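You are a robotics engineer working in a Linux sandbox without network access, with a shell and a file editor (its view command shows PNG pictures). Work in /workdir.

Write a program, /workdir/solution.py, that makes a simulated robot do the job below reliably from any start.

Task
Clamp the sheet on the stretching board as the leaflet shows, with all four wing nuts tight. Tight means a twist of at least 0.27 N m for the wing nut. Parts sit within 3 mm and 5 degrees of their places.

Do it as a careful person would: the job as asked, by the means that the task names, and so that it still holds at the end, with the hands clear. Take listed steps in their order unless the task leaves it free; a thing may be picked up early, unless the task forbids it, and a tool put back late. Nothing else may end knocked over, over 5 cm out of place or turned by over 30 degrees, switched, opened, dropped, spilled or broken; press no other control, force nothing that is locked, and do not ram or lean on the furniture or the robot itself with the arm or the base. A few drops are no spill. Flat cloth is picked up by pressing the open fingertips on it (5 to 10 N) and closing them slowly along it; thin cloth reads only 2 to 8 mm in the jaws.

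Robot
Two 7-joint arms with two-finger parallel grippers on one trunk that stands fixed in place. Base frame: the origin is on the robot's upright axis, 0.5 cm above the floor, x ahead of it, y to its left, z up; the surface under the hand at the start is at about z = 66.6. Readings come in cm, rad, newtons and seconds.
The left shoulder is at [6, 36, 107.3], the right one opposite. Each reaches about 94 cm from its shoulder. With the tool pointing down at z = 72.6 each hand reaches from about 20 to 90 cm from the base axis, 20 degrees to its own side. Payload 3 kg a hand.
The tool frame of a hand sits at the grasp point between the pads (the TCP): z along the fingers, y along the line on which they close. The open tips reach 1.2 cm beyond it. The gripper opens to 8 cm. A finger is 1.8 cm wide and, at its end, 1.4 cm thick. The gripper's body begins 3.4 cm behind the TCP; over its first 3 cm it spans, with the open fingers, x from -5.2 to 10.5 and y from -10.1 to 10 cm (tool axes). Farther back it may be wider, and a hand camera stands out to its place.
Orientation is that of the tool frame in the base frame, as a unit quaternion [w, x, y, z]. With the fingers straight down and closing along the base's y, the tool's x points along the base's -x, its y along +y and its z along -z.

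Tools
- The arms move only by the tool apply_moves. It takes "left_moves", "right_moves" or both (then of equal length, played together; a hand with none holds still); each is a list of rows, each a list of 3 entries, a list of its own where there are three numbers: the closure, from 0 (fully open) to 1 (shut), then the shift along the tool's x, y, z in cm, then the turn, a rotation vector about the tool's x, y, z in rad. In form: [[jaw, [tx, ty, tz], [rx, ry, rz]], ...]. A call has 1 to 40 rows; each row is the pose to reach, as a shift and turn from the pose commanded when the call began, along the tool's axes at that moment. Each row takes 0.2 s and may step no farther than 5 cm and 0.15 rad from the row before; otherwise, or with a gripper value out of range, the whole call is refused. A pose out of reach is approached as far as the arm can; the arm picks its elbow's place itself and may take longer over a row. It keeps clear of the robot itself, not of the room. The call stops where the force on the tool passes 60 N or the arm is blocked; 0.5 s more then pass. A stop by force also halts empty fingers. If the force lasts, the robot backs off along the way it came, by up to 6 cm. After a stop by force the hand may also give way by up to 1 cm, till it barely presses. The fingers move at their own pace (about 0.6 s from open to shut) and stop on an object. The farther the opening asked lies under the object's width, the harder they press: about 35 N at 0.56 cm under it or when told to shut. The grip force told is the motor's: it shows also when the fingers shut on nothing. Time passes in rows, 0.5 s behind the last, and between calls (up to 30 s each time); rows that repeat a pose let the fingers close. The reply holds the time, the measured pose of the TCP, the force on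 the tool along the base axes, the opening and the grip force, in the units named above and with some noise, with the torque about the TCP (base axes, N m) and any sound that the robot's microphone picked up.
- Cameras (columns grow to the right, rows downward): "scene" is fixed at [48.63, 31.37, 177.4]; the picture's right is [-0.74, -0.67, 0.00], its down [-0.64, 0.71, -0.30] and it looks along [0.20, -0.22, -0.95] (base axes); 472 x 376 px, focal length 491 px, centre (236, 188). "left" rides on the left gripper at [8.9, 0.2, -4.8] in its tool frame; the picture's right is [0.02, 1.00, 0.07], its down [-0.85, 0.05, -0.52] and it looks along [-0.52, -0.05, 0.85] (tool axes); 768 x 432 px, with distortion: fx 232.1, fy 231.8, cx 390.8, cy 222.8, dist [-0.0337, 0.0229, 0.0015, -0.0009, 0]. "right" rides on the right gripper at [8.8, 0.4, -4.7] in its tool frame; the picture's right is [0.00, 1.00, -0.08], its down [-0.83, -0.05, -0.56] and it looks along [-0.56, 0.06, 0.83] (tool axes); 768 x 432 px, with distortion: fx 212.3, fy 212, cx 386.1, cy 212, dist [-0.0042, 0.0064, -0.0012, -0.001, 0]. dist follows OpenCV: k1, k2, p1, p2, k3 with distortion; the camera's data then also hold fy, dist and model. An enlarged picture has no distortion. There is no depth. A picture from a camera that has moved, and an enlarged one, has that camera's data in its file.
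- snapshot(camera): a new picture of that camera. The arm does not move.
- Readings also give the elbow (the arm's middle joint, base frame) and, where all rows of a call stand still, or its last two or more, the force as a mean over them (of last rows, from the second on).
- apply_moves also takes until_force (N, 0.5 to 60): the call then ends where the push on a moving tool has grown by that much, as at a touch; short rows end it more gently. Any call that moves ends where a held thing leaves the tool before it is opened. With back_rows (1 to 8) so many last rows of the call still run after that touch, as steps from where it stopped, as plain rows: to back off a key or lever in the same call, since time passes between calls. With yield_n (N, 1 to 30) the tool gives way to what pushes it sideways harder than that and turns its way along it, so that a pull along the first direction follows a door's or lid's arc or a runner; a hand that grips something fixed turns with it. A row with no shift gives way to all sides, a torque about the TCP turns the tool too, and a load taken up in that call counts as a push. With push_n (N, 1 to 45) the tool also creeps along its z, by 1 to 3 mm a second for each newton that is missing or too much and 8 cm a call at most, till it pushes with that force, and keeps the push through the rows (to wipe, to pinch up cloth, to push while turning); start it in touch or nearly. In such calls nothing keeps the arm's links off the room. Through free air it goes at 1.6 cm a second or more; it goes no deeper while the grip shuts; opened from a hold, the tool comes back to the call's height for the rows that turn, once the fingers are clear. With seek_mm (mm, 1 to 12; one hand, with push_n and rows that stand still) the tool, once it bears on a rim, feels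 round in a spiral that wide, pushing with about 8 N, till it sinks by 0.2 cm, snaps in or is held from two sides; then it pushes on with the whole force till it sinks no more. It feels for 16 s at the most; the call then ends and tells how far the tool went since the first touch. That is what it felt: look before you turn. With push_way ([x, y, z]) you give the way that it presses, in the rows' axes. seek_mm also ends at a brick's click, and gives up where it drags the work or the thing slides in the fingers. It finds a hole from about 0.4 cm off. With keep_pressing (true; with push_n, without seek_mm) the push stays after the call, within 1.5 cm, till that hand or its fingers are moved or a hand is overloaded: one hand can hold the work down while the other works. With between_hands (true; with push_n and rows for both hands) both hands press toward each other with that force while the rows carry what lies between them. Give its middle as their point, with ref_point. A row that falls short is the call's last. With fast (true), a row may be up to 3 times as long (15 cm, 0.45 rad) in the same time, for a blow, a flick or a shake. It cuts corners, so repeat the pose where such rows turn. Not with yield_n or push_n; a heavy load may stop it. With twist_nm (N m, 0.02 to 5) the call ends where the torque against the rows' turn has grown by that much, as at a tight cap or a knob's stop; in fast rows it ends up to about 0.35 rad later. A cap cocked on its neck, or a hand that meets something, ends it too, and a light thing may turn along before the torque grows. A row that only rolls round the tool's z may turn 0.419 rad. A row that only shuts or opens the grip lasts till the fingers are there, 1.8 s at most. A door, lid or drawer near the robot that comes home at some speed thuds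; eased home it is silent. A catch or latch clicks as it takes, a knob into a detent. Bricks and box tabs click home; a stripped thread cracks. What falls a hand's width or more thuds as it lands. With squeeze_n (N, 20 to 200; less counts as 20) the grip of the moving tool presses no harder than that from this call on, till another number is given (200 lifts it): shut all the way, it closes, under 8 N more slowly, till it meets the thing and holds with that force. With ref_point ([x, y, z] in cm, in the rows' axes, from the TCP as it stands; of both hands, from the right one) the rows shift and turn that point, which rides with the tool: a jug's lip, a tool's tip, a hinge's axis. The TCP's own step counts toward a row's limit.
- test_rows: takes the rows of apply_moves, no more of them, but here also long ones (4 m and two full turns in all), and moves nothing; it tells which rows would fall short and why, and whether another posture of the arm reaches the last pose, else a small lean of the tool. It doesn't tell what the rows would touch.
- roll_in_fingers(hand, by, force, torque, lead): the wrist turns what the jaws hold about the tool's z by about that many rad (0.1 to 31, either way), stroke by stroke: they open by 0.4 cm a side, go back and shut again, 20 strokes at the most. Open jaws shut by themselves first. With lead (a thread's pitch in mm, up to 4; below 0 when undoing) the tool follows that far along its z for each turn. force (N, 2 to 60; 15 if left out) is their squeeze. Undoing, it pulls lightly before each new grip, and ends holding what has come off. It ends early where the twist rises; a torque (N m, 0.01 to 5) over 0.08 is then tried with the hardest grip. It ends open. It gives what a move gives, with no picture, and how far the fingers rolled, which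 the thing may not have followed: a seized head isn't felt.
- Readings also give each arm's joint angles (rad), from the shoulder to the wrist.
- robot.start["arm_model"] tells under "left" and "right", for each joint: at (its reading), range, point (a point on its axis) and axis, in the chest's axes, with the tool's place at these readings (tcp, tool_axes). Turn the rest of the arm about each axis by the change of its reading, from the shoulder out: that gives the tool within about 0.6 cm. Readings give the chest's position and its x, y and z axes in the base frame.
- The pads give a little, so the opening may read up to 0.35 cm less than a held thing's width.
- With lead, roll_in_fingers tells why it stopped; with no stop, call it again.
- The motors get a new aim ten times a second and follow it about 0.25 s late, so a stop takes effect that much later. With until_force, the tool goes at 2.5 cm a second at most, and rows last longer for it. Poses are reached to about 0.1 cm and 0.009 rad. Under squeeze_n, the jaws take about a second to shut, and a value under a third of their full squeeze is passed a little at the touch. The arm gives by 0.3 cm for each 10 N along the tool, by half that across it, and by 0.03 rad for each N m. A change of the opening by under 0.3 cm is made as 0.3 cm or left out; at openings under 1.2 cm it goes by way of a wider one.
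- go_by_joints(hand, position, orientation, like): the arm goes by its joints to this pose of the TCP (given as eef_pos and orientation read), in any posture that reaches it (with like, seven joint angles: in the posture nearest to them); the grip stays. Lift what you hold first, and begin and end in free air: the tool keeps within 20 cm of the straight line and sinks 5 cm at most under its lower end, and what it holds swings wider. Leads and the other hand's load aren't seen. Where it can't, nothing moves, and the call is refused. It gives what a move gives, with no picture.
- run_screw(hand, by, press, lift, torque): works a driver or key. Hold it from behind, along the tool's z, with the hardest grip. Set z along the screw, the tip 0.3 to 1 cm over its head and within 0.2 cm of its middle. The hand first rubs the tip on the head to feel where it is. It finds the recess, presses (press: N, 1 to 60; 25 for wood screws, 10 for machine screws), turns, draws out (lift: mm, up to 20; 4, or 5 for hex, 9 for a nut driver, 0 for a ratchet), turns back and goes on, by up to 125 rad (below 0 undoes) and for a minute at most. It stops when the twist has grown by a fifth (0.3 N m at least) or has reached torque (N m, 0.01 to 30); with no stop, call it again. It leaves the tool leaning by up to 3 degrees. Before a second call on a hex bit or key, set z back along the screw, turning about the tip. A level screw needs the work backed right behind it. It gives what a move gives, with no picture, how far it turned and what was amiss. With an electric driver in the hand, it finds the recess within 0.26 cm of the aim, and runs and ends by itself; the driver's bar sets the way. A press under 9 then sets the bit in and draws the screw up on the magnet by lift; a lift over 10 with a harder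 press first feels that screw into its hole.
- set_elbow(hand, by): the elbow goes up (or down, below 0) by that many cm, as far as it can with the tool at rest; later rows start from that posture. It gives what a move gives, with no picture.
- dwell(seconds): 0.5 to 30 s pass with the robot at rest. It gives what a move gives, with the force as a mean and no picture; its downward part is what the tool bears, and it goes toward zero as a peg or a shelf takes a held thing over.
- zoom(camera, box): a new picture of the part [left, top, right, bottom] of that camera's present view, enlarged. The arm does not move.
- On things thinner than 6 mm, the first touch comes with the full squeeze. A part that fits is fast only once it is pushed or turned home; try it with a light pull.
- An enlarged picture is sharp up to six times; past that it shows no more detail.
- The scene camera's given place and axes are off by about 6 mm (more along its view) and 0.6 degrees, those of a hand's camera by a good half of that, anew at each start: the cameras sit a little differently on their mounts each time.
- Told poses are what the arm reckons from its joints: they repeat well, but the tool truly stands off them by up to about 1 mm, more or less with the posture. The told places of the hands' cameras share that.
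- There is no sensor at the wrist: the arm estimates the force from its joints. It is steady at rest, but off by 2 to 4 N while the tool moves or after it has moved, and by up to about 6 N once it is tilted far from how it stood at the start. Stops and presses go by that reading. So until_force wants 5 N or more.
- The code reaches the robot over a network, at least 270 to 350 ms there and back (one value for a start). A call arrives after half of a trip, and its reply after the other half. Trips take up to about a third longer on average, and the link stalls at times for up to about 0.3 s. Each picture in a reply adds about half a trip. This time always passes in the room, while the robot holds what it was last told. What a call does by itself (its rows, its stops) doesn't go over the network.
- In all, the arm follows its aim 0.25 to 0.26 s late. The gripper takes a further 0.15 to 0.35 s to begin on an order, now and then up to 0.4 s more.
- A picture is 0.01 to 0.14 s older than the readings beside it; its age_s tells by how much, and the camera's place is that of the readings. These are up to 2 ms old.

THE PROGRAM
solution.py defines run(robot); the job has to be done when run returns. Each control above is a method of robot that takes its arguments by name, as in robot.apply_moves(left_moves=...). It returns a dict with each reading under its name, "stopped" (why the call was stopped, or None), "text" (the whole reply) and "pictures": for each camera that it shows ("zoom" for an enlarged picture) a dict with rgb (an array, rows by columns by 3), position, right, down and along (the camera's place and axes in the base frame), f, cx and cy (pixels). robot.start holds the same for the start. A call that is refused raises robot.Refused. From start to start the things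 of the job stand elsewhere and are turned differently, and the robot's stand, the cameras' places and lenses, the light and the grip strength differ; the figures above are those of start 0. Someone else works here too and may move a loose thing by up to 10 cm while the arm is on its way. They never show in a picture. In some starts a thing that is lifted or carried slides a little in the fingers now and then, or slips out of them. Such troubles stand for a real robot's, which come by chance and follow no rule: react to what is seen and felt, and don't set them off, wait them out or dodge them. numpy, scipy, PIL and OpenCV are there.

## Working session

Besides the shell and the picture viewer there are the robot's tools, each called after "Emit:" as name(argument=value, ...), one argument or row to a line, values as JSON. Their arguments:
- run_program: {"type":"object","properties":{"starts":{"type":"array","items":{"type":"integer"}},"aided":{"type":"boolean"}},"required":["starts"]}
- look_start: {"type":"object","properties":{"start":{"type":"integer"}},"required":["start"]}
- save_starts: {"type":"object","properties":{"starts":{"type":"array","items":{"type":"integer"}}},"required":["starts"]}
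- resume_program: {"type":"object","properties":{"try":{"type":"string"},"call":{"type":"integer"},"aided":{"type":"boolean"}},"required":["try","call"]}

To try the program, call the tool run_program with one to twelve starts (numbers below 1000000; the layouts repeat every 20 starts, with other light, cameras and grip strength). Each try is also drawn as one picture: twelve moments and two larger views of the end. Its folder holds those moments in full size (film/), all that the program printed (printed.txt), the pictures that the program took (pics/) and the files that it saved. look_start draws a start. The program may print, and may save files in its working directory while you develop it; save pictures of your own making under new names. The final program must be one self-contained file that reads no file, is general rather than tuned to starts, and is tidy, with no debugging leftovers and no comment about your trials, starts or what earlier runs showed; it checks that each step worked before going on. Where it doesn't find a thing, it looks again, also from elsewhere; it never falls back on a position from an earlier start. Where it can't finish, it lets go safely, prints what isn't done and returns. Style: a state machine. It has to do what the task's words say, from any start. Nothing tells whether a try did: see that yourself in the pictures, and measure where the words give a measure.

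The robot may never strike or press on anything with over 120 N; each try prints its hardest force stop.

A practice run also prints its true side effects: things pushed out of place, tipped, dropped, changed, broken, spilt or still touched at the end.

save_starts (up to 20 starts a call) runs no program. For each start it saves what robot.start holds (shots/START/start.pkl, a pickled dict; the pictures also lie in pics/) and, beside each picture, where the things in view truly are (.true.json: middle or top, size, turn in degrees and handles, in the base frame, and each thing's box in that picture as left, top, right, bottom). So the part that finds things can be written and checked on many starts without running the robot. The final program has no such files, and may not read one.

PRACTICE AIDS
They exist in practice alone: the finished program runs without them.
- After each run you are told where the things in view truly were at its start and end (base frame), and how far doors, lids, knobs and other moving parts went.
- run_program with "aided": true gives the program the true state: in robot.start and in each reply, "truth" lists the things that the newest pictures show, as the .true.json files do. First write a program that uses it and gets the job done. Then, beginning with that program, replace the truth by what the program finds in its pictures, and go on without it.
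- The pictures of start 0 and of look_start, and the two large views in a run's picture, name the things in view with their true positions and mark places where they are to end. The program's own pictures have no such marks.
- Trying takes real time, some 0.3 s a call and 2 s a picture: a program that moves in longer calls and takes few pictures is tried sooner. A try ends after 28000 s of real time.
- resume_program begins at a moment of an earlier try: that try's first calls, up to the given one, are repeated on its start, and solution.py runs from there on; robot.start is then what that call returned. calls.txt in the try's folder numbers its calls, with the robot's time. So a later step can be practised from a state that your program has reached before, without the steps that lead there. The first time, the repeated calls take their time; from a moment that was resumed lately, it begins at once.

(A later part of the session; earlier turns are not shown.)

```bash
cd /workdir && cat src/h_job.py
```

```text
# ------------------------------------------------------------------ the job

TIGHT = 0.38  # N m, measured at rest: the 0.27 N m asked for, and a margin
STOP_TWIST = 0.75  # N m; while the wrist turns, the arm reckons up to some 0.3 N m more than there is
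HOLD_FORCE = 20.0  # N
MAX_TROUBLES = 30


class Job:
    """The state machine: each state is a method that returns the next state, or None at the end."""

    def __init__(self, robot):
        self.rig = Rig(robot)
        self.site = self.mover = self.planner = None
        self.first_views = []
        self.surveys = 0
        self.board_home = None  # where the board is to go back to, while it is drawn nearer
        self.drag, self.drags = None, 0  # how to slide a nut that lies awkwardly, and how often that was done
        self.stud_heights = []
        self.pressed = False  # whether the bar that was taken last has been pressed down since
        self.hand = "right"  # the hand at work
        self.part = self.grasp = self.held = None  # the part in question, how to take it, and how it sits in the hand
        self.seat = self.stud = self.tops = None  # where it goes, and the measured tops of the studs there

    def run(self):
        state, troubles = self.find_board, 0
        for _ in range(400):
            if state is None or troubles > MAX_TROUBLES:
                break
            try:
                state = state()
            except Trouble as trouble:
                print(f"{state.__name__}: {trouble}")
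                state, troubles = self.recover, troubles + 1
        self.finish()

    # ---- getting to know the workplace

    def find_board(self):
        rig, sightings = self.rig, []
        heights = {hand: self.rig.robot.start[hand + "_eef_pos"][2] + 7 for hand in HANDS}
        outlooks = [None] + [(x, y, pitch) for y in (18, 34) for x, pitch in ((50, 0.3), (44, -0.15), (64, 0.3), (40, 0.4))]
        for outlook in outlooks:
            for camera in HANDS + ("scene",):
                if outlook is not None and camera in HANDS:
                    x, y, pitch = outlook
                    rig.move(camera, np.array([x, 5 + y * SIDE[camera], heights[camera]]), tool_axes(0, pitch), hold=2, opening=0)
                view = rig.picture(camera)
                self.first_views.append(view)
                sheet = spot_sheet(view)
                if sheet is not None:
                    sightings.append((view, sheet))
            sheet = locate_sheet(sightings)
            if sheet is not None:
                self.site = Site(sheet)
                self.site.trays, self.site.screens = find_surroundings(self.first_views, self.site)
                self.mover = Mover(rig, self.site)
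                self.planner = Planner(self.mover)
                return self.calibrate
        return None

    def calibrate(self):
        """Find how the hand cameras truly sit, from the sheet's rim and the hand's own pads."""
        rig, site = self.rig, self.site
        views, pads = {hand: [] for hand in HANDS}, {}
        for hand in HANDS:
            for yaw, pitch, roll, distance in ((0, -0.2, 0, 22), (1, 0.14, 0, 25), (0, 0.26, 0, 28), (-1, 0.14, 0, 25),
                                               (0, 0.2, 0.35 * SIDE[hand], 21)):
                axes = tool_axes(site.ahead / 2 - 0.2 * SIDE[hand] + yaw, pitch, roll)
                views[hand].append(self.mover.look_at_sheet(hand, axes, distance))
            sheet, fixes, support = fit_mounts(views, pads, site.sheet, rig.fix, (2.0, 1.0, 0.6, 0.3))
            if np.median(support[hand]) < 0.8 or abs(np.log(sheet[4] / sheet[5] * SHEET[1] / SHEET[0])) > 0.04:
                raise Trouble("the sheet's rim doesn't show clearly")
            site.sheet = sheet
            rig.fix.update(fixes)
            axes = tool_axes(-0.3 * SIDE[hand])
            self.mover.travel(hand, within_reach(hand, site.middle + 4.8 * UP + 7 * axes[:, 0], axes), axes, opening=0, hold=3)
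            place, axes = rig.pose(hand)
            view = rig.picture(hand, place + box([-1, 1], [-1.5, 1.5], [-1, 1.5]) @ axes.T)
            view.free[:] = 1
            pads[hand] = (view, *rig.tool_in(hand, view))
            site.sheet, fixes, _ = fit_mounts(views, pads, site.sheet, rig.fix, (0.5, 0.25, 0.1))
            rig.fix.update(fixes)
        site.kit = Kit(site.wide(), site.wide())
        self.measure_studs(hand, [max(range(4), key=lambda i: reach_left(hand, site.stud(i)))])
        return self.survey

    def measure_studs(self, hand, studs, yaw=None):
        site = self.site
        self.tops = [self.mover.measure_stud(hand, index, yaw) for index in studs]
        self.stud_heights += [top[2] - site.sheet[2] for top in self.tops]
        site.kit = Kit(site.wide(), site.kit.high * np.median(self.stud_heights) / site.kit.studs[2])

    def survey(self):
        """Look over the whole table, each time from slightly different places."""
        site = self.site
        shift = heading(2.4 * self.surveys) * min(self.surveys, 2) * 2.5
        self.surveys += 1
        hands = sorted(HANDS, key=lambda hand: hand in self.mover.parked)
        views = [view for hand in hands for view in self.mover.survey_views(hand, shift)]
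        if self.seat is None or self.seat in site.seated:
            self.mover.track_board(hands[1])
            self.seat = at_seat = None
        else:
            at_seat = self.mover.see_seat(hands[1], self.seat)
        site.trays, screens = find_surroundings(views, site)
        site.screens.update(screens)
        site.room = room_in_front(views, site)
        for view in views:
            view.mask_out(site.leaflet_face())
        keen = self.surveys > 1 and not site.nuts()
        site.loose = find_bars(views, site)
        if at_seat is not None:
            site.loose = [bar for bar in site.loose if not overlap_bars(bar, at_seat)]
        one_missing = self.seat is not None and sum(bar.kind == self.seat[0] for bar in site.bars()) < 2
        astray = at_seat is not None and not site.is_threaded(at_seat, self.seat)
        if one_missing and at_seat is not None:
            site.loose.append(at_seat)
        site.loose += find_nuts(views, site, keen)
        if one_missing and not astray and not self.pressed:
            site.replace(at_seat, None)
            return self.press_bar
        return self.choose

    def choose(self):
        """Pick the next piece of work, in the leaflet's order."""
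        site = self.site
        if self.board_home is None and self.shortfall(0.0) > 0:
            return self.draw_board
        seats = [seat for seat in SEATS if seat not in site.seated]
        if seats:
            return self.plan_bar([seat for seat in seats if seat[0] == seats[0][0]])
        if site.capped - site.tight:
            self.stud = min(site.capped - site.tight)
            return self.return_to_nut
        if self.board_home is not None and self.shortfall(-norm(flat(self.board_home - site.middle))) <= 0:
            return self.return_board
        if len(site.tight) == 4:
            return None
        self.stud = min(set(range(4)) - site.tight, key=lambda i: reach_left(nearer_hand(site.stud(i)), site.stud(i)))
        if not site.nuts():
            raise Trouble("no loose wing nut is in sight")
        self.part = min(site.nuts(), key=lambda nut: norm(nut.place - site.stud(self.stud)) + norm(nut.place - site.middle)
                        + 25 * len(self.planner.failures_near(nut.place)))
        return self.plan_nut

    # ---- a board that stands too far away

    def shortfall(self, drawn):
        """By how much the arms miss the farthest unfinished stud once the board is drawn that much nearer."""
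        tops = [self.site.stud(i) - heading(self.site.ahead) * drawn for i in set(range(4)) - self.site.tight]
        return max([0.5 - reach_left(nearer_hand(top), top) for top in tops], default=0.0)

    def draw_board(self):
        site = self.site
        way = next((d for d in np.arange(2.0, 20.0, 0.5) if self.shortfall(d) < -1.5), 20.0)
        way = min(way, site.room - 5.0)
        if way < 1.0:
            raise Trouble("the far studs are out of reach, with no room to draw the board nearer")
        home = site.middle.copy()
        self.slide_board(-heading(site.ahead) * way)
        self.board_home = home - heading(site.ahead) * min(way, 2.0)
        return self.survey

    def return_board(self):
        if norm(self.board_home - self.site.middle) > 1.5:
            self.slide_board(flat(self.board_home - self.site.middle))
        self.board_home = None
        return self.survey if len(self.site.tight) < 4 else None

    def slide_board(self, shift):
        """Slide the board along the table, each hand holding one of its near studs."""
        rig, site, mover = self.rig, self.site, self.mover
        mover.track_board(self.hand)
        goal = site.middle + shift
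        near = sorted((site.stud(i) for i in range(4)), key=lambda top: top @ heading(site.ahead))[:2]
        grips = dict(zip(HANDS, sorted(near, key=lambda top: -top[1])))
        for hand in sorted(HANDS, key=lambda hand: hand in mover.parked):
            axes = tool_axes(site.ahead - SIDE[hand] * np.pi / 2)
            mover.fly(hand, grips[hand] + UP * (TIP + 1.5), axes, opening=2.5)
        for hand, top in grips.items():
            low = top[2] + TIP - 0.7 * site.kit.high
            if rig.touch_down(hand, low, force=10, expected=low + 0.25) > low + 0.25:
                raise Trouble("something is in the way beside a stud")
        rig.play({hand: [(1.0, STILL, STILL)] * 2 for hand in HANDS}, squeeze_n=200)
        count = int(norm(shift) / 0.6) + 1
        stopped = rig.play({hand: [(1.0, rig.pose(hand)[1].T @ shift * (i + 1) / count, STILL) for i in range(count)]
                            for hand in HANDS})
        rig.play({hand: [(closure(2.5), -UP * rise, STILL) for rise in (0, 0, 2, 4, 6)] for hand in HANDS})
        site.sheet[:2] += np.mean([rig.pose(hand)[0] - top for hand, top in grips.items()], axis=0)[:2]
        mover.track_board(self.hand)
        if norm(site.middle - goal) > 1.5:
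            raise Trouble(f"the board didn't come along ({stopped})")

    # ---- taking and putting down

    def take(self, squeeze):
        """Carry out self.grasp on self.part, after a last look at it."""
        rig, site, grasp = self.rig, self.site, self.grasp
        hand = self.hand = grasp.hand
        self.planner.failed.append(grasp)  # till it has worked
        self.mover.travel(hand, grasp.place + 4 * UP, grasp.axes, opening=grasp.opening, hold=2)
        block = site.kit.block(self.part)
        view = rig.picture(hand, corners(block._replace(half=block.half + 0.8)))
        seen, support = fit_part([view], site.kit, self.part, [0.1, 0.1, 0.1, 0.01, 0.01, 0.01], (0.3, 0.15))
        moved = support[0] < 0.4 or norm(seen.place - self.part.place) > 0.5
        if moved and len(self.planner.failures_near(grasp.place)) < 3:
            raise Trouble(f"the {self.part.kind} part is no longer where it was seen")
        rig.go(hand, grasp.place + 2 * UP, grasp.axes, step=1.0)
        lowest = grasp.place[2] - (0.25 if self.part.axes[2, 2] < 0.5 else 0.0)
        if rig.touch_down(hand, lowest, force=7, step=0.15, expected=grasp.place[2] + 0.1) > grasp.place[2] + 0.35:
            raise Trouble("a finger came down on something")
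        if rig.set_jaws(hand, 0.0, squeeze_n=squeeze) < 0.65 * site.kit.wide:
            raise Trouble("the jaws missed the part")
        self.held = relative(self.part, *rig.pose(hand))
        site.replace(self.part, None)
        rig.go(hand, grasp.place + 3 * UP, step=1.0)
        self.planner.failed.pop()

    def let_go(self, nudge=None):
        """Open the jaws and rise; before rising, one finger may push the part a little in the direction `nudge`."""
        rig, width = self.rig, self.rig.width(self.hand)
        rig.set_jaws(self.hand, width + 1.3)
        self.held = None
        if nudge is not None:
            place = rig.pose(self.hand)[0]
            rig.move(self.hand, place + nudge * ((rig.width(self.hand) - width) / 2 + 0.05), step=0.2)
            rig.move(self.hand, place)
        rig.rise(self.hand, 4.0)

    def put_down(self):
        """Rest the held part on the board, to be taken afresh from there."""
        rig, hand = self.rig, self.hand
        next_hand = self.planner.hand_for(self.stud) if self.held.kind == "nut" else hand
        place, axes = self.planner.put_down(hand, self.held, next_hand)
        self.mover.travel(hand, place + 4 * UP, axes, held=self.held)
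        rig.go(hand, place + 1.2 * UP, axes, step=1.0)
        rig.touch_down(hand, place[2] - 0.1, step=0.15)
        part = absolute(self.held, *rig.pose(hand))
        self.let_go()
        self.site.replace(None, part)
        return self.choose if part.kind == "nut" else self.survey

    # ---- the bars

    def plan_bar(self, seats):
        site, planner = self.site, self.planner
        pairs = [(bar, seat) for bar in site.loose for seat in seats if bar.kind == seat[0]]
        if not pairs:
            raise Trouble(f"no loose {seats[0][0]} bar is in sight")
        pairs.sort(key=lambda pair: norm(pair[0].place - site.bar_in(pair[1]).place)
                   + 10 * len(planner.failures_near(pair[0].place, 9.0)))
        for (self.part, self.seat), second in itertools.product(pairs, (False, True)):
            hand = OTHER[nearer_hand(self.part.place)] if second else nearer_hand(self.part.place)
            seating = planner.seating(self.seat, hand)
            if seating and (not second or norm(self.part.place - site.middle) < 15):
                self.grasp = planner.bar_grasp(self.part, hand, seating[1])
                if self.grasp:
                    self.stud = seating[0]
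                    return self.fetch_bar
        self.part = pairs[0][0]
        length = site.kit.size[self.part.kind][0]
        from_ends = length * np.array([0.5, 0.35, 0.65, 0.25, 0.75, 0.17, 0.83])
        self.grasp = planner.bar_grasp(self.part, nearer_hand(self.part.place), from_ends, (0.0, -0.2, -0.36, 0.3, 0.55, 0.75))
        return self.relay_bar if self.grasp else self.part_bars

    def relay_bar(self):
        """Bring a bar that can't be seated in one go to the middle of the board."""
        self.take(200)
        return self.put_down

    def part_bars(self):
        """Push the bar away from its neighbour with the edge of the shut fingertips, to make room for a finger."""
        rig, kit, bar = self.rig, self.site.kit, self.part
        hand = self.hand = nearer_hand(bar.place)
        others = [part for part in self.site.loose if part.kind != "nut" and part is not bar]
        other = min(others, key=lambda part: norm(part.place - bar.place), default=None)
        if other is None or abs((bar.place - other.place) @ other.axes[:, 1]) > kit.bar_width + 3:
            self.planner.give_up_on(bar)
            raise Trouble(f"there is no way to take hold of a {bar.kind} bar")
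< truncated lines 283-290 >
...el(hand, place + 1.5 * UP, axes, opening=0.0)
        rig.touch_down(hand, place[2] - 0.6)
        rig.move(hand, rig.pose(hand)[0] + away * (3.0 - gap), step=0.3, until_force=15)
        rig.rise(hand, 4.0)
        return self.survey

    def fetch_bar(self):
        site, hand = self.site, self.grasp.hand
        self.mover.track_board(hand)
        self.measure_studs(hand, self.stud, bearing(site.stud(self.stud[1]) - site.stud(self.stud[0])))
        self.pressed = False
        self.take(200)
        if abs(self.rig.width(hand) - site.kit.bar_width) > 0.5:
            raise Trouble("the bar sits askew in the jaws")
        if self.held.axes[0, 0] > 0:
            self.held = end_for_end(self.held)
        return self.seat_bar

    def see_held_bar(self, spread, slides=(0.0,)):
        """Measure how the bar sits in the jaws; gives where it is."""
        rig, hand = self.rig, self.hand
        place, axes = rig.pose(hand)
        view = rig.picture(hand, place + box([0, 10], [-2, 2], [0, 1]) @ axes.T)
        tool = rig.tool_in(hand, view)
        guesses = [absolute(self.held._replace(place=self.held.place + [slide, 0, 0]), *tool) for slide in slides]
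        fits = [fit_part([view], self.site.kit, guess, spread, (0.4, 0.15, 0.06, 0.03), pivot=tool[0]) for guess in guesses]
        bar, support = max(fits, key=lambda fit: fit[1][0] - 0.03 * norm(fit[0].place - guesses[0].place))
        if support[0] < 0.4:
            raise Trouble("the bar doesn't show in the jaws")
        self.held = relative(bar, *tool)
        return bar

    def seat_bar(self):
        """Lower the bar over both studs; an end that lands on its stud is tried again a little to the side."""
        rig, site, kit, hand = self.rig, self.site, self.site.kit, self.hand
        near, far = self.tops
        lap = kit.bar_height / 2 if self.held.kind == "long" else 0.0
        top = (near[2] + far[2]) / 2
        along = unit(flat(far - near))
        across = np.cross(UP, along)
        both = iter([(0, 0), (0.15, 0), (-0.15, 0), (0, 0.15), (0, -0.15), (0.3, 0), (-0.3, 0), (0.15, 0.15), (-0.15, -0.15)])
        single = iter([0.14, -0.28, 0.42, -0.56, 0.7, -0.84])
        common, sideways, measure = (0, 0), np.zeros(2), True
        while True:
            ends = [at_height(end, top - lap) + along * common[0] + across * (common[1] + s) for end, s in zip(self.tops, sideways)]
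            middle, axes = np.mean(ends, axis=0), turn(UP * bearing(ends[1] - ends[0]))
            if measure:
                over_sheet = middle + 1.8 * UP + 2.5 * along + 5 * unit(flat(site.middle - middle))
                place, tool = tool_for(self.held, over_sheet + UP * lap, axes)
                self.mover.travel(hand, within_reach(hand, place, tool), tool, held=self.held, hold=2)
                self.see_held_bar([0.5, 0.1, 0.2, 0.01, 0.05, 0.02], (0.0, -0.7, 0.7, -1.4, 1.4))
                rig.go(hand, *tool_for(self.held, middle + (1.0 + lap) * UP, axes))
            place, tool = tool_for(self.held, middle, axes)
            rig.go(hand, place + 0.4 * UP, tool, within=0.05, hold=1, step=0.5)
            rig.touch_down(hand, place[2] - 0.6, force=8, step=0.08)
            bar = self.see_held_bar([0.03, 0.01, 0.05, 0.003, 0.05, 0.002])
            sunk = np.array([end[2] - (bar.place + bar.axes[:, 0] * ((end - middle) @ along))[2] > 0.3 for end in ends])
            if sunk.all():
                break
            rig.go(hand, rig.pose(hand)[0] + (1.6 + lap) * UP, step=0.4)
            change = next(single if sunk.any() else both, None)
            if change is None:
                raise Trouble("the bar's holes don't find the studs")
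            measure = change == (0, 0)
            if sunk.any():
                sideways[~sunk] += change
            else:
                common = change
        self.lower_bar(at_height(place, place[2] - (top - lap - site.sheet[2])), tool)
        self.let_go(nudge=self.outward())
        return self.check_bar

    def outward(self):
        return unit(flat(self.site.bar_in(self.seat).place - self.site.middle))

    def lower_bar(self, rest, tool):
        """Slide the bar down its studs, keeping it outward so that the shoulders of the laps pass one another."""
        rig, hand = self.rig, self.hand
        for force, out, twist in ((8, 0.1, 0.0), (8, 0.25, 0.012), (10, 0.25, -0.012), (16, 0.1, 0.0)):
            rig.move(hand, at_height(rest + self.outward() * out, rig.height(hand) + 0.1), turn(UP * twist) @ tool)
            if rig.touch_down(hand, rest[2] - 0.15, force=force, step=0.12) < rest[2] + 0.2:
                break

    def check_bar(self):
        if not self.site.is_threaded(self.mover.see_seat(self.hand, self.seat), self.seat):
            raise Trouble("the bar isn't on its studs")
        return self.press_bar

    def press_bar(self):
        """Press both ends of a bar that may hang on its studs, and feel whether they are down."""
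        rig, site = self.rig, self.site
        a, b = (site.stud(i) for i in self.seat[1:])
        rest, rises, self.pressed = site.bar_top + TIP, [], True
        for share in (0.14, 0.86) * 3:
            place = at_height(a + share * (b - a), rest)
            hand = self.hand = self.hand if can_reach(self.hand, place, FINGERS_DOWN) else OTHER[self.hand]
            easy = bearing(place - shoulder(hand))
            self.mover.travel(hand, place + 2.2 * UP, tool_axes(easy + wrap(bearing(b - a) - easy, np.pi)), opening=0.0)
            if rig.touch_down(hand, rest - 0.8, force=10, step=0.15) > rest + 0.25:
                shift = self.outward() + unit(flat((a + b) / 2 - place))
                rig.press(hand, 14.0, [0.08 * step * shift for step in (0, 0, 1, 2, 3, 4, 5, 5)])
            rises.append(rig.height(hand) - rest)
            rig.go(hand, place + 2.5 * UP)
            if len(rises) > 1 and np.abs(rises[-2:]).max() < 0.25:
                site.seated.add(self.seat)
                return self.choose
            if rises[-1] < -0.5:
                break
        raise Trouble("the bar doesn't lie in its place")

    # ---- the wing nuts

    def plan_nut(self):
        """Take the nut: to its stud if it stands upright for the right hand, else to be stood up on the sheet."""
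        site, wanted = self.site, self.planner.hand_for(self.stud)
        point = site.kit.middle(self.part)
        nut = self.mover.measure_nut(wanted if norm(point - site.middle) < 9 else nearer_hand(point), point)
        site.replace(self.part, nut)
        if nut is None:
            self.planner.give_up_on(self.part)
            if norm(flat(point - site.middle)) < 12:
                raise Trouble("the wing nut has gone from the board")
            return self.choose
        under = [i for i in range(4) if site.is_on_stud(nut, i)]
        if under:
            site.replace(nut, None)
            site.capped.update(under)
            return self.choose
        self.part, self.grasp = nut, self.planner.nut_grasp(nut, wanted)
        if self.grasp is None or self.grasp.cost > POOR_GRIP + 0.3 * self.drags:
            self.drag = self.planner.nut_drag(nut) or self.grasp is None and self.planner.tray_drag(nut)
            if self.drag:
                return self.drag_nut
        if self.grasp is None:
            self.planner.give_up_on(nut)
            raise Trouble("there is no way to get at a wing nut")
        held = relative(nut, self.grasp.place, self.grasp.axes)
        ready = is_upright(nut) and held.axes[2, 2] < -0.99 and abs(held.axes[1, 0]) > 0.9 and self.grasp.hand == wanted
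        if ready:
            self.mover.track_board(wanted)
            self.measure_studs(wanted, [self.stud])
        self.take(200 if ready else 25)
        return self.start_nut if ready else self.put_down

    def drag_nut(self):
        """Slide a nut that can't be gripped where it lies, or else its tray, under the shut fingertips."""
        rig, (hand, place, axes, shift) = self.rig, self.drag
        self.hand, self.drags = hand, self.drags + 1
        self.mover.travel(hand, place + 2 * UP, axes, opening=0.0)
        rig.touch_down(hand, place[2] - 0.9, expected=place[2] + 0.5)
        rig.press(hand, 6.0, [shift * step / 12 for step in range(13)])
        rig.rise(hand, 4.0)
        return self.survey

    def hold_board(self):
        """Press on a bar with the free hand, since the board would turn on the table before a nut is tight."""
        rig, hand = self.rig, OTHER[self.hand]
        place, axes = self.planner.hold_spot(hand, rig.pose(self.hand)[0])
        self.mover.fly(hand, place + 1.5 * UP, axes, opening=0.0)
        rig.touch_down(hand, place[2] - 0.6, force=8, expected=place[2] + 0.3)
        rig.press(hand, HOLD_FORCE, [STILL] * 4, keep_pressing=True)
        if abs(rig.height(hand) - place[2]) > 0.5:
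            raise Trouble("the holding hand isn't on a bar")

    def start_nut(self):
        """Feel the nut onto the stud and give it its first half turn."""
        rig, kit, hand, top = self.rig, self.site.kit, self.hand, self.tops[0]
        axes = tool_axes(self.planner.stroke_start(hand, top))
        place = top - axes @ (self.held.place * [0.5, 0, 1])
        self.mover.travel(hand, place + 1.5 * UP, axes, held=self.held)
        self.hold_board()
        view = rig.picture(hand, top + box([-2.2, 2.2], [-2.2, 2.2], [1, 3.5]))
        expected = absolute(self.held, *rig.tool_in(hand, view))
        nut, support = fit_part([view], kit, expected, [0.2, 0.1, 0.05, 0.2, 0.02, 0.1], (0.3, 0.15, 0.06), strength=leaving_brass)
        if abs(rig.width(hand) - kit.span) > 0.4 or support[0] < 0.5 or norm(nut.place - expected.place) > 0.35 or nut.axes[2, 2] < 0.985:
            return self.put_down
        rig.go(hand, place + 0.3 * UP, axes, step=0.5, within=0.1)
        if rig.touch_down(hand, place[2] - 0.95, force=7, step=0.08, expected=place[2] - 0.25) > place[2] - 0.25:
            rig.press(hand, 8.0, [STILL] * 4, seek_mm=3)
        if not 0.22 < place[2] - rig.height(hand) < 0.85:
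            rig.rise(hand, 2.5, step=0.5)
            raise Trouble("the nut didn't go onto the stud")
        self.held = None
        self.site.capped.add(self.stud)
        rig.spin(hand, np.pi, 0.3, push_n=6, twist_nm=0.6)
        place, axes = rig.pose(hand)
        self.let_go()
        self.part = Part("nut", place, turn(UP * bearing(axes[:, 1])))
        return self.turn_nut

    def see_nut_on_stud(self):
        site = self.site
        nut = self.mover.measure_nut(self.hand, site.stud(self.stud) + 0.2 * UP)
        if nut is None or not site.is_on_stud(nut, self.stud):
            site.capped.discard(self.stud)
            raise Trouble("the nut doesn't sit on its stud")
        return nut

    def return_to_nut(self):
        """Take up the work on a nut that is on its stud, but not tight."""
        hand = self.hand = self.planner.hand_for(self.stud)
        self.part = self.see_nut_on_stud()
        place = at_height(self.part.place, self.site.bar_top + TIP + 4)
        self.mover.travel(hand, place, tool_axes(self.planner.stroke_start(hand, place)))
        self.hold_board()
        return self.turn_nut

    def turn_nut(self):
        """Turn the nut by its hub, half a turn at a time, till the twist rises."""
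        rig, kit, hand = self.rig, self.site.kit, self.hand
        place, opening = at_height(self.part.place, self.site.bar_top + TIP + 0.35), kit.span + 1.1
        start = self.planner.stroke_start(hand, place)
        axes = tool_axes(start - (start - bearing(self.part.axes[:, 0])) % np.pi)
        rig.go(hand, place + 3.5 * UP, axes, opening=opening)
        rig.go(hand, place + 0.8 * UP, axes, step=1.0, within=0.1)
        if rig.touch_down(hand, place[2], force=8, expected=place[2] + 0.3) > place[2] + 0.3:
            raise Trouble("a finger came down on something beside the nut")
        for _ in range(32):
            if not 0.6 < rig.set_jaws(hand, 0.0, squeeze_n=200) / kit.wide < 1.9:
                raise Trouble("the jaws aren't on the nut's hub")
            stopped = rig.spin(hand, max(rig.yaw(hand) - (start - np.pi), 0.3), 0.25, twist_nm=STOP_TWIST)
            if stopped and "torque" not in stopped:
                raise Trouble(stopped)
            if stopped and self.held_twist(opening) > TIGHT:
                rig.rise(hand, 4.0)
                return self.check_nut
            if rig.yaw(hand) < start - np.pi + 0.1:
                rig.play({hand: [(closure(opening), STILL, -UP * np.pi * max(i, 0) / 8) for i in range(-1, 9)]})
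        raise Trouble("the nut turns without getting tight")

    def held_twist(self, opening):
        """The twist that the nut holds at rest: turn on a little, and see the reading fall as the jaws open."""
        rig, hand = self.rig, self.hand
        rig.play({hand: [(1.0, STILL, UP * angle) for angle in (0.1, 0.2, 0.25, 0.25, 0.25)]})
        loaded = rig.twist(hand)
        rig.set_jaws(hand, opening)
        return loaded - rig.twist(hand)

    def check_nut(self):
        if self.see_nut_on_stud().place[2] > self.site.bar_top + 0.3:
            raise Trouble("the nut is stuck above the bar")
        self.site.tight.add(self.stud)
        return self.choose

    # ---- when something goes wrong, and at the end

    def recover(self):
        """Free the hands, then look at everything again."""
        rig = self.rig
        lost_bar = self.held is not None and self.held.kind != "nut" and rig.width(self.hand) < 0.2
        if self.held is not None and rig.width(self.hand) > 0.2:
            try:
                self.put_down()
            except Trouble:
                rig.touch_down(self.hand, self.site.table + TIP, force=8, step=0.4)
        self.held = None
        for hand in HANDS:
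            if self.site is not None and rig.pose(hand)[0][2] < self.site.table + 10:
                rig.set_jaws(hand, max(rig.width(hand) + 1.0, 2.5) if rig.jaw[hand] == 1.0 else rig.width(hand))
                rig.move(hand, at_height(rig.pose(hand)[0], self.site.table + 11), step=1.5)
        return self.check_bar if lost_bar else self.survey if self.stud_heights else self.find_board

    def finish(self):
        if self.site is None:
            print("Not done: the stretching board wasn't found.")
            return
        for step in [self.recover] + [lambda hand=hand: self.mover.park(hand) for hand in HANDS]:
            try:
                step()
            except Trouble as trouble:
                print(f"While taking the hands away: {trouble}")
        bars, nuts = 4 - len(self.site.seated), 4 - len(self.site.tight)
        if bars or nuts:
            print(f"Not done: {bars} bars are not in place and {nuts} wing nuts are not tight.")
        elif self.board_home is not None:
            print("The sheet is clamped, but the board is not back in its place.")
        else:
            print("Done: all four bars are in place and all four wing nuts are tight.")


def run(robot):
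    Job(robot).run()
```

Emit:
run_program(
  starts=[161,163,165,168,170,172,178,180,182,184,186,191],
  aided=true,
)

```text
start 161: the program ran to its end; ended at 1698 s after 712 calls; force stops 0; side effects: none; picture: runs/027_start161/film.png
truly, at the start (base frame, cm): stretching board middle [45.5, 16.4, 71.2], turned -172.0 degrees; short clamp bar middle [43.5, 43.4, 70.4], turned -152.0 degrees; long clamp bar middle [47.3, 38.6, 70.4], turned -163.0 degrees; short clamp bar middle [49.3, -10.3, 70.4], turned 154.0 degrees; long clamp bar middle [49.7, -3.1, 70.4], turned 167.0 degrees; wing nut middle [31.1, 51.0, 69.8], turned -71.0 degrees; wing nut middle [34.0, 53.8, 69.8], turned 70.0 degrees; wing nut middle [40.7, -22.8, 69.8], turned -142.0 degrees; wing nut middle [57.7, 2.3, 69.8], turned -23.0 degrees; wing nut tray middle [50.0, -9.1, 69.7], turned -100.0 degrees; stretcher leaflet middle [72.9, 19.6, 81.1], turned -82.0 degrees; clamp bar tray middle [44.2, 42.9, 69.7], turned -65.0 degrees
truly, at the end (base frame, cm): stretching board middle [46.2, 16.6, 71.2], turned -173.0 degrees; short clamp bar middle [58.1, 18.1, 71.6], turned 97.0 degrees; long clamp bar middle [45.1, 25.2, 71.6], turned -173.0 degrees; short clamp bar middle [34.2, 15.1, 71.6], turned -83.0 degrees; long clamp bar middle [47.2, 8.2, 71.6], turned 7.0 degrees; wing nut middle [33.2, 23.7, 73.2], turned 58.0 degrees; wing nut middle [57.0, 26.6, 73.2], turned -18.0 degrees; wing nut middle [35.3, 6.7, 73.2], turned 173.0 degrees; wing nut middle [59.1, 9.6, 73.2], turned 67.0 degrees; clamp bar tray middle [44.2, 43.0, 69.7], turned -65.0 degrees; wing nut tray middle [50.0, -9.1, 69.7], turned -100.0 degrees; sample pan tin middle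 [55.5, -48.0, 68.5], turned -47.0 degrees
truly, parts that move: teal mailer left inner wall turns from 90 (shut) to 0 (open) degrees: -0 at the start, -0 to -0 on the way, -0 at the end
fetch_bar: the long part is no longer where it was seen
plan_nut: a finger came down on something
Done: all four bars are in place and all four wing nuts are tight.

start 163: the program ran to its end; ended at 1945 s after 800 calls; force stops 0; side effects: none; picture: runs/027_start163/film.png
truly, at the start (base frame, cm): stretching board middle [51.9, -0.2, 67.3], turned -99.0 degrees; short clamp bar middle [54.1, 28.6, 66.5], turned -169.0 degrees; long clamp bar middle [52.3, 24.4, 66.5], turned 11.0 degrees; short clamp bar middle [40.0, -27.0, 66.5], turned 153.0 degrees; long clamp bar middle [44.7, -22.2, 66.5], turned 141.0 degrees; wing nut middle [39.5, 13.6, 66.0], turned 166.0 degrees; wing nut middle [71.0, 37.6, 66.0], turned -111.0 degrees; wing nut middle [41.6, -41.6, 66.0], turned -91.0 degrees; wing nut middle [31.8, -33.1, 66.0], turned 59.0 degrees; clamp bar tray middle [53.1, 28.5, 65.9], turned -89.0 degrees; wing nut tray middle [42.4, -25.3, 65.9], turned -114.0 degrees; stretcher leaflet middle [77.9, -1.6, 76.7], turned -100.0 degrees
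truly, at the end (base frame, cm): stretching board middle [51.9, 0.0, 67.3], turned -100.0 degrees; short clamp bar middle [54.0, 11.1, 67.7], turned 170.0 degrees; long clamp bar middle [59.9, -1.5, 67.7], turned -100.0 degrees; short clamp bar middle [49.8, -11.2, 67.7], turned 170.0 degrees; long clamp bar middle [44.0, 1.4, 67.7], turned -100.0 degrees; wing nut middle [61.9, 9.7, 69.2], turned -40.0 degrees; wing nut middle [46.0, 12.6, 69.2], turned -34.0 degrees; wing nut middle [41.9, -9.7, 69.2], turned 152.0 degrees; wing nut middle [57.8, -12.7, 69.2], turned -40.0 degrees; clamp bar tray middle [53.1, 28.5, 65.9], turned -89.0 degrees; wing nut tray middle [42.4, -25.3, 65.9], turned -114.0 degrees; sample pan tin middle [36.3, -69.3, 66.0], turned -17.0 degrees
plan_nut: stopped in row 3 (left hand): the held thing left the tool; the commanded pose is now the measured one
put_down: stopped in row 8 (left hand): the held thing left the tool; the commanded pose is now the measured one
Done: all four bars are in place and all four wing nuts are tight.

start 165: the program ran to its end; ended at 2309 s after 1055 calls; force stops 0; side effects: none; picture: runs/027_start165/film.png
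truly, at the start (base frame, cm): stretching board middle [79.5, 3.6, 81.2], turned -125.0 degrees; short clamp bar middle [96.3, 30.3, 80.3], turned -29.0 degrees; long clamp bar middle [90.9, 24.2, 80.3], turned 141.0 degrees; short clamp bar middle [61.3, -20.8, 80.3], turned -31.0 degrees; long clamp bar middle [65.7, -15.0, 80.3], turned 134.0 degrees; wing nut middle [92.5, 16.8, 79.7], turned 63.0 degrees; wing nut middle [96.3, 36.1, 80.2], turned -111.0 degrees; wing nut middle [72.6, -14.9, 79.6], turned -43.0 degrees; wing nut middle [65.1, -29.3, 80.2], turned -174.0 degrees; wing nut tray middle [60.3, -19.7, 79.5], turned -131.0 degrees
truly, at the end (base frame, cm): stretching board middle [78.2, 4.9, 81.2], turned -123.0 degrees; short clamp bar middle [85.3, 15.8, 81.6], turned 147.0 degrees; long clamp bar middle [86.0, -0.1, 81.6], turned -123.0 degrees; short clamp bar middle [71.2, -6.1, 81.6], turned -33.0 degrees; long clamp bar middle [70.4, 10.0, 81.6], turned 57.0 degrees; wing nut middle [93.1, 10.8, 83.4], turned 174.0 degrees; wing nut middle [77.4, 20.9, 83.4], turned -151.0 degrees; wing nut middle [79.0, -11.2, 83.4], turned -26.0 degrees; wing nut middle [63.3, -1.1, 83.4], turned 167.0 degrees; wing nut tray middle [60.3, -19.7, 79.5], turned -131.0 degrees; sample pan tin middle [34.1, -62.0, 75.0], turned -53.0 degrees
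check_bar: the bar isn't on its studs
Done: all four bars are in place and all four wing nuts are tight.

start 168: the program ran to its end; ended at 1512 s after 656 calls; force stops 0; side effects: none; picture: runs/027_start168/film.png
truly, at the start (base frame, cm): stretching board middle [60.2, -2.1, 87.7], turned -89.0 degrees; short clamp bar middle [55.3, 30.9, 86.7], turned -3.0 degrees; long clamp bar middle [58.4, 23.1, 86.7], turned -176.0 degrees; short clamp bar middle [63.9, -34.2, 86.7], turned -177.0 degrees; long clamp bar middle [65.1, -24.5, 86.7], turned -174.0 degrees; wing nut middle [50.6, 44.4, 85.9], turned -7.0 degrees; wing nut middle [45.6, 45.7, 85.9], turned 90.0 degrees; wing nut middle [68.9, -45.8, 85.9], turned 2.0 degrees; wing nut middle [58.6, -41.0, 86.5], turned -156.0 degrees; wing nut tray middle [65.4, -32.0, 85.8], turned -78.0 degrees; clamp bar tray middle [56.4, 30.3, 85.8], turned -81.0 degrees; stretcher leaflet middle [92.4, 8.5, 100.4], turned -83.0 degrees
truly, at the end (base frame, cm): stretching board middle [60.2, -2.1, 87.7], turned -89.0 degrees; short clamp bar middle [60.0, 11.4, 88.2], turned 1.0 degrees; long clamp bar middle [50.6, -2.2, 88.2], turned 90.0 degrees; short clamp bar middle [60.4, -15.6, 88.2], turned -180.0 degrees; long clamp bar middle [69.8, -1.9, 88.2], turned -90.0 degrees; wing nut middle [69.6, 11.4, 90.3], turned -56.0 degrees; wing nut middle [50.5, 11.2, 90.3], turned 122.0 degrees; wing nut middle [50.8, -15.6, 90.3], turned -81.0 degrees; wing nut middle [69.9, -15.4, 90.3], turned 92.0 degrees; clamp bar tray middle [56.4, 30.3, 85.8], turned -81.0 degrees; wing nut tray middle [65.5, -31.9, 85.8], turned -78.0 degrees
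Done: all four bars are in place and all four wing nuts are tight.

start 170: the program ran to its end; ended at 1895 s after 858 calls; force stops 0; side effects: none; picture: runs/027_start170/film.png
truly, at the start (base frame, cm): stretching board middle [58.8, 18.8, 76.2], turned -13.0 degrees; short clamp bar middle [60.7, 49.8, 75.3], turned 179.0 degrees; long clamp bar middle [56.8, 40.8, 75.3], turned -171.0 degrees; short clamp bar middle [61.8, -7.3, 75.3], turned 169.0 degrees; long clamp bar middle [64.1, -1.5, 75.3], turned 173.0 degrees; wing nut middle [67.4, 38.6, 74.9], turned 115.0 degrees; wing nut middle [46.9, 52.8, 75.2], turned 84.0 degrees; wing nut middle [61.9, -11.8, 75.2], turned -10.0 degrees; wing nut middle [72.9, -19.5, 74.6], turned 125.0 degrees; wing nut tray middle [63.4, -6.6, 74.5], turned -88.0 degrees; clamp bar tray middle [57.6, 47.5, 74.5], turned -80.0 degrees
truly, at the end (base frame, cm): stretching board middle [59.1, 18.9, 76.2], turned -13.0 degrees; short clamp bar middle [47.0, 21.7, 76.6], turned 77.0 degrees; long clamp bar middle [61.1, 27.5, 76.6], turned 167.0 degrees; short clamp bar middle [71.1, 16.1, 76.6], turned 77.0 degrees; long clamp bar middle [57.1, 10.3, 76.6], turned -13.0 degrees; wing nut middle [73.0, 24.7, 78.4], turned 3.0 degrees; wing nut middle [45.1, 13.2, 78.4], turned -179.0 degrees; wing nut middle [69.1, 7.6, 78.4], turned -98.0 degrees; wing nut middle [49.0, 30.2, 78.4], turned 87.0 degrees; clamp bar tray middle [58.1, 47.4, 74.5], turned -80.0 degrees; wing nut tray middle [63.4, -6.6, 74.5], turned -88.0 degrees
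truly, parts that move: teal mailer left inner wall turns from 90 (shut) to 0 (open) degrees: -0 at the start, -0 to -0 on the way, -0 at the end; teal mailer left wall top turns from 90 (shut) to 0 (open) degrees: -0 at the start, -0 to -0 on the way, -0 at the end
seat_bar: the bar's holes don't find the studs
check_bar: the bar isn't on its studs
Done: all four bars are in place and all four wing nuts are tight.

start 172: the program ran to its end; ended at 1735 s after 743 calls; force stops 0; side effects: none; picture: runs/027_start172/film.png
truly, at the start (base frame, cm): stretching board middle [45.7, 6.4, 86.0], turned 87.0 degrees; short clamp bar middle [51.8, 38.8, 84.9], turned -176.0 degrees; long clamp bar middle [51.9, 31.1, 84.9], turned 9.0 degrees; short clamp bar middle [43.7, -25.4, 84.9], turned 163.0 degrees; long clamp bar middle [44.7, -15.0, 84.9], turned -1.0 degrees; wing nut middle [52.8, 44.8, 84.8], turned 93.0 degrees; wing nut middle [66.2, 45.8, 84.8], turned -101.0 degrees; wing nut middle [57.9, -31.5, 84.8], turned 89.0 degrees; wing nut middle [41.1, -45.3, 84.1], turned -57.0 degrees; clamp bar tray middle [52.7, 37.4, 84.1], turned -85.0 degrees; wing nut tray middle [45.1, -23.3, 84.1], turned -93.0 degrees; stretcher leaflet middle [81.7, 0.7, 98.5], turned -98.0 degrees
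truly, at the end (base frame, cm): stretching board middle [45.9, 6.5, 86.0], turned 85.0 degrees; short clamp bar middle [47.0, 20.4, 86.5], turned 175.0 degrees; long clamp bar middle [36.0, 7.3, 86.5], turned -95.0 degrees; short clamp bar middle [44.8, -7.5, 86.5], turned 175.0 degrees; long clamp bar middle [55.9, 5.6, 86.5], turned 85.0 degrees; wing nut middle [56.9, 19.5, 88.6], turned 180.0 degrees; wing nut middle [37.2, 21.2, 88.6], turned 172.0 degrees; wing nut middle [54.6, -8.2, 88.5], turned 12.0 degrees; wing nut middle [34.9, -6.6, 88.5], turned -142.0 degrees; clamp bar tray middle [52.7, 37.4, 84.1], turned -85.0 degrees; wing nut tray middle [45.1, -23.3, 84.1], turned -93.0 degrees
plan_nut: a finger came down on something
Done: all four bars are in place and all four wing nuts are tight.

start 178: the program ran to its end; ended at 1591 s after 704 calls; force stops 0; side effects: none; picture: runs/027_start178/film.png
truly, at the start (base frame, cm): stretching board middle [53.7, -7.0, 80.5], turned 79.0 degrees; short clamp bar middle [54.8, 22.7, 79.5], turned -11.0 degrees; long clamp bar middle [50.1, 16.3, 79.5], turned -11.0 degrees; short clamp bar middle [56.9, -37.1, 79.5], turned 3.0 degrees; long clamp bar middle [58.1, -30.9, 79.5], turned -177.0 degrees; wing nut middle [49.8, 38.3, 78.7], turned 40.0 degrees; wing nut middle [57.4, 38.2, 78.7], turned -68.0 degrees; wing nut middle [69.6, -42.3, 79.4], turned -84.0 degrees; wing nut middle [63.8, -40.4, 79.4], turned 177.0 degrees; clamp bar tray middle [52.9, 22.9, 78.7], turned -101.0 degrees; wing nut tray middle [55.9, -36.1, 78.7], turned -86.0 degrees; stretcher leaflet middle [83.7, -1.7, 92.7], turned -89.0 degrees
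truly, at the end (base frame, cm): stretching board middle [53.7, -7.0, 80.5], turned 76.0 degrees; short clamp bar middle [56.7, 5.5, 81.0], turned -14.0 degrees; long clamp bar middle [44.8, -4.8, 81.0], turned -104.0 degrees; short clamp bar middle [50.6, -19.5, 81.0], turned -14.0 degrees; long clamp bar middle [62.6, -9.2, 81.0], turned -104.0 degrees; wing nut middle [47.9, 7.6, 82.8], turned -8.0 degrees; wing nut middle [41.9, -17.3, 82.8], turned 153.0 degrees; wing nut middle [59.6, -21.6, 82.8], turned -39.0 degrees; wing nut middle [65.6, 3.3, 82.8], turned 166.0 degrees; clamp bar tray middle [52.9, 22.9, 78.7], turned -101.0 degrees; wing nut tray middle [55.9, -36.1, 78.7], turned -86.0 degrees; sample pan tin middle [59.8, -84.2, 83.0], turned -55.0 degrees
Done: all four bars are in place and all four wing nuts are tight.

start 180: the program ran to its end; ended at 1886 s after 828 calls; force stops 0; side effects: none; picture: runs/027_start180/film.png
truly, at the start (base frame, cm): stretching board middle [76.0, 2.5, 68.6], turned -11.0 degrees; short clamp bar middle [77.8, 32.6, 67.8], turned 157.0 degrees; long clamp bar middle [74.8, 26.7, 67.8], turned 153.0 degrees; short clamp bar middle [69.4, -23.4, 67.8], turned 152.0 degrees; long clamp bar middle [73.0, -19.5, 67.8], turned 147.0 degrees; wing nut middle [83.0, 46.7, 67.2], turned 105.0 degrees; wing nut middle [66.2, 19.8, 67.2], turned 15.0 degrees; wing nut middle [76.3, -41.8, 67.2], turned -59.0 degrees; wing nut middle [61.1, -27.0, 67.8], turned 126.0 degrees; wing nut tray middle [69.9, -23.0, 67.2], turned -117.0 degrees
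truly, at the end (base frame, cm): stretching board middle [74.2, 2.8, 68.6], turned -12.0 degrees; short clamp bar middle [63.0, 5.2, 69.0], turned 78.0 degrees; long clamp bar middle [76.0, 10.8, 69.0], turned 168.0 degrees; short clamp bar middle [85.5, 0.5, 69.0], turned -102.0 degrees; long clamp bar middle [72.6, -5.1, 69.0], turned 168.0 degrees; wing nut middle [64.7, 13.2, 70.6], turned -38.0 degrees; wing nut middle [87.1, 8.5, 70.6], turned 49.0 degrees; wing nut middle [61.4, -2.8, 70.6], turned -133.0 degrees; wing nut middle [83.8, -7.5, 70.6], turned 118.0 degrees; wing nut tray middle [69.9, -23.0, 67.2], turned -117.0 degrees; clamp bar tray middle [80.0, 32.1, 67.2], turned -116.0 degrees; sample pan tin middle [74.4, -63.3, 65.1], turned 35.0 degrees
truly, parts that move: teal mailer left inner wall turns from 90 (shut) to 0 (open) degrees: -0 at the start, -0 to -0 on the way, -0 at the end; teal mailer left wall top turns from 90 (shut) to 0 (open) degrees: -0 at the start, -0 to -0 on the way, -0 at the end; teal mailer left outer wall turns from 90 (shut) to 0 (open) degrees: -0 at the start, -0 to -0 on the way, -0 at the end; teal mailer left back ear turns from 90 (shut) to 0 (open) degrees: 0 at the start, 0 to 0 on the way, 0 at the end
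plan_nut: the wing nut has gone from the board
plan_nut: the wing nut has gone from the board
plan_nut: the wing nut has gone from the board
Done: all four bars are in place and all four wing nuts are tight.

start 182: the program ran to its end; ended at 2208 s after 948 calls; force stops 0; side effects: none; picture: runs/027_start182/film.png
truly, at the start (base frame, cm): stretching board middle [51.4, 12.7, 82.5], turned -146.0 degrees; short clamp bar middle [43.9, 43.6, 81.5], turned -155.0 degrees; long clamp bar middle [48.1, 40.4, 81.5], turned -152.0 degrees; short clamp bar middle [59.2, -17.1, 81.5], turned 173.0 degrees; long clamp bar middle [57.0, -9.1, 81.5], turned -171.0 degrees; wing nut middle [39.7, 56.8, 80.9], turned -167.0 degrees; wing nut middle [53.5, 55.8, 81.5], turned 143.0 degrees; wing nut middle [51.6, -36.0, 80.9], turned 78.0 degrees; wing nut middle [66.4, -32.0, 80.9], turned -150.0 degrees; wing nut tray middle [58.4, -16.8, 80.8], turned -80.0 degrees; clamp bar tray middle [44.7, 45.2, 80.8], turned -66.0 degrees; stretcher leaflet middle [87.3, 23.3, 93.8], turned -85.0 degrees
truly, at the end (base frame, cm): stretching board middle [51.6, 12.8, 82.5], turned -147.0 degrees; short clamp bar middle [63.3, 20.4, 82.9], turned 123.0 degrees; long clamp bar middle [46.2, 21.1, 82.9], turned -147.0 degrees; short clamp bar middle [40.0, 5.1, 82.9], turned -57.0 degrees; long clamp bar middle [57.2, 4.5, 82.9], turned -147.0 degrees; wing nut middle [57.8, 28.7, 84.7], turned 62.0 degrees; wing nut middle [68.7, 12.2, 84.7], turned -10.0 degrees; wing nut middle [45.5, -3.1, 84.7], turned -121.0 degrees; wing nut middle [34.6, 13.4, 84.7], turned 128.0 degrees; clamp bar tray middle [44.8, 45.2, 80.8], turned -66.0 degrees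; wing nut tray middle [58.4, -16.8, 80.8], turned -80.0 degrees
truly, parts that move: teal mailer left inner wall turns from 90 (shut) to 0 (open) degrees: -0 at the start, -0 to -0 on the way, -0 at the end; teal mailer left wall top turns from 90 (shut) to 0 (open) degrees: -0 at the start, -0 to -0 on the way, -0 at the end; teal mailer left outer wall turns from 90 (shut) to 0 (open) degrees: -0 at the start, -0 to -0 on the way, -0 at the end; teal mailer left back ear turns from 90 (shut) to 0 (open) degrees: 0 at the start, 0 to 0 on the way, 0 at the end
choose: no loose wing nut is in sight
Done: all four bars are in place and all four wing nuts are tight.

start 184: the program ran to its end; ended at 1772 s after 741 calls; force stops 0; side effects: none; picture: runs/027_start184/film.png
truly, at the start (base frame, cm): stretching board middle [66.4, 9.5, 80.4], turned -87.0 degrees; short clamp bar middle [59.7, 45.6, 79.4], turned 167.0 degrees; long clamp bar middle [58.6, 38.7, 79.4], turned -9.0 degrees; short clamp bar middle [60.9, -23.0, 79.4], turned -171.0 degrees; long clamp bar middle [60.5, -15.1, 79.4], turned -172.0 degrees; wing nut middle [65.3, 28.6, 78.7], turned 126.0 degrees; wing nut middle [44.4, 27.1, 78.7], turned -8.0 degrees; wing nut middle [47.9, -9.7, 78.7], turned -32.0 degrees; wing nut middle [63.7, -36.1, 78.7], turned -68.0 degrees; wing nut tray middle [59.9, -21.8, 78.6], turned -89.0 degrees; clamp bar tray middle [60.5, 43.1, 78.6], turned -88.0 degrees
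truly, at the end (base frame, cm): stretching board middle [66.7, 9.5, 80.4], turned -88.0 degrees; short clamp bar middle [66.2, 22.7, 80.9], turned -178.0 degrees; long clamp bar middle [76.1, 9.8, 80.9], turned -88.0 degrees; short clamp bar middle [67.2, -3.7, 80.9], turned -178.0 degrees; long clamp bar middle [57.3, 9.1, 80.9], turned -88.0 degrees; wing nut middle [76.5, -3.3, 82.8], turned -61.0 degrees; wing nut middle [75.5, 23.0, 82.8], turned 116.0 degrees; wing nut middle [57.8, -4.1, 82.8], turned -65.0 degrees; wing nut middle [56.8, 22.3, 82.8], turned 112.0 degrees; wing nut tray middle [59.9, -21.7, 78.6], turned -89.0 degrees; clamp bar tray middle [60.5, 43.1, 78.6], turned -88.0 degrees
truly, parts that move: teal mailer left inner wall turns from 90 (shut) to 0 (open) degrees: -0 at the start, -0 to -0 on the way, -0 at the end
seat_bar: stopped in row 4 (left hand): the held thing left the tool; the commanded pose is now the measured one
check_bar: the bar isn't on its studs
seat_bar: stopped in row 5 (left hand): the held thing left the tool; the commanded pose is now the measured one
check_bar: the bar isn't on its studs
Done: all four bars are in place and all four wing nuts are tight.

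start 186: the program ran to its end; ended at 2215 s after 950 calls; force stops 0; side effects: none; picture: runs/027_start186/film.png
truly, at the start (base frame, cm): stretching board middle [69.6, 2.9, 75.2], turned -106.0 degrees; short clamp bar middle [71.7, 37.0, 74.3], turned 168.0 degrees; long clamp bar middle [70.6, 28.9, 74.3], turned -13.0 degrees; short clamp bar middle [58.0, -23.1, 74.3], turned 179.0 degrees; long clamp bar middle [57.7, -17.4, 74.3], turned 173.0 degrees; wing nut middle [76.1, 20.5, 73.7], turned 82.0 degrees; wing nut middle [59.1, 42.4, 74.3], turned 62.0 degrees; wing nut middle [52.0, -34.3, 73.7], turned -92.0 degrees; wing nut middle [61.0, -35.2, 73.7], turned 179.0 degrees; wing nut tray middle [59.0, -22.5, 73.6], turned -96.0 degrees; clamp bar tray middle [71.3, 34.5, 73.6], turned -92.0 degrees; stretcher leaflet middle [91.9, -6.4, 85.2], turned -107.0 degrees
truly, at the end (base frame, cm): stretching board middle [70.7, 2.7, 75.2], turned -110.0 degrees; short clamp bar middle [74.8, 14.0, 75.6], turned 160.0 degrees; long clamp bar middle [78.8, -0.2, 75.6], turned -110.0 degrees; short clamp bar middle [66.5, -8.6, 75.6], turned 160.0 degrees; long clamp bar middle [62.7, 5.7, 75.6], turned -110.0 degrees; wing nut middle [82.8, 10.9, 77.2], turned 148.0 degrees; wing nut middle [66.8, 16.8, 77.2], turned 131.0 degrees; wing nut middle [58.5, -5.6, 77.2], turned 134.0 degrees; wing nut middle [74.5, -11.5, 77.2], turned -64.0 degrees; wing nut tray middle [59.0, -22.5, 73.6], turned -96.0 degrees; clamp bar tray middle [76.5, 29.9, 73.6], turned -84.0 degrees
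truly, parts that move: teal mailer left inner wall turns from 90 (shut) to 0 (open) degrees: -0 at the start, -0 to -0 on the way, -0 at the end
plan_nut: stopped in row 2 (left hand): the held thing left the tool; the commanded pose is now the measured one
Done: all four bars are in place and all four wing nuts are tight.

start 191: the program ran to its end; ended at 1716 s after 748 calls; force stops 0; side effects: none; picture: runs/027_start191/film.png
truly, at the start (base frame, cm): stretching board middle [60.2, -9.5, 84.2], turned 175.0 degrees; short clamp bar middle [57.1, 19.4, 83.2], turned 171.0 degrees; long clamp bar middle [58.1, 13.3, 83.2], turned -11.0 degrees; short clamp bar middle [54.3, -43.1, 83.2], turned 163.0 degrees; long clamp bar middle [53.9, -36.2, 83.2], turned 169.0 degrees; wing nut middle [47.0, 31.7, 82.5], turned 149.0 degrees; wing nut middle [53.1, 33.5, 82.5], turned 65.0 degrees; wing nut middle [51.4, -47.7, 83.2], turned -5.0 degrees; wing nut middle [61.3, -53.7, 83.2], turned 164.0 degrees; wing nut tray middle [53.2, -43.9, 82.4], turned -101.0 degrees; clamp bar tray middle [59.4, 18.7, 82.4], turned -94.0 degrees; stretcher leaflet middle [89.3, -18.8, 96.7], turned -94.0 degrees
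truly, at the end (base frame, cm): stretching board middle [60.4, -9.5, 84.2], turned 175.0 degrees; short clamp bar middle [47.0, -8.3, 84.7], turned 85.0 degrees; long clamp bar middle [61.2, 0.1, 84.7], turned -5.0 degrees; short clamp bar middle [73.9, -10.7, 84.7], turned -95.0 degrees; long clamp bar middle [59.6, -19.1, 84.7], turned 175.0 degrees; wing nut middle [74.6, -1.1, 86.5], turned -19.0 degrees; wing nut middle [47.8, 1.2, 86.5], turned 45.0 degrees; wing nut middle [73.0, -20.2, 86.5], turned -126.0 degrees; wing nut middle [46.2, -17.9, 86.5], turned -37.0 degrees; wing nut tray middle [53.2, -43.9, 82.4], turned -101.0 degrees; clamp bar tray middle [59.4, 18.7, 82.4], turned -94.0 degrees
plan_nut: stopped in row 3 (right hand): the held thing left the tool; the commanded pose is now the measured one
Done: all four bars are in place and all four wing nuts are tight.
```

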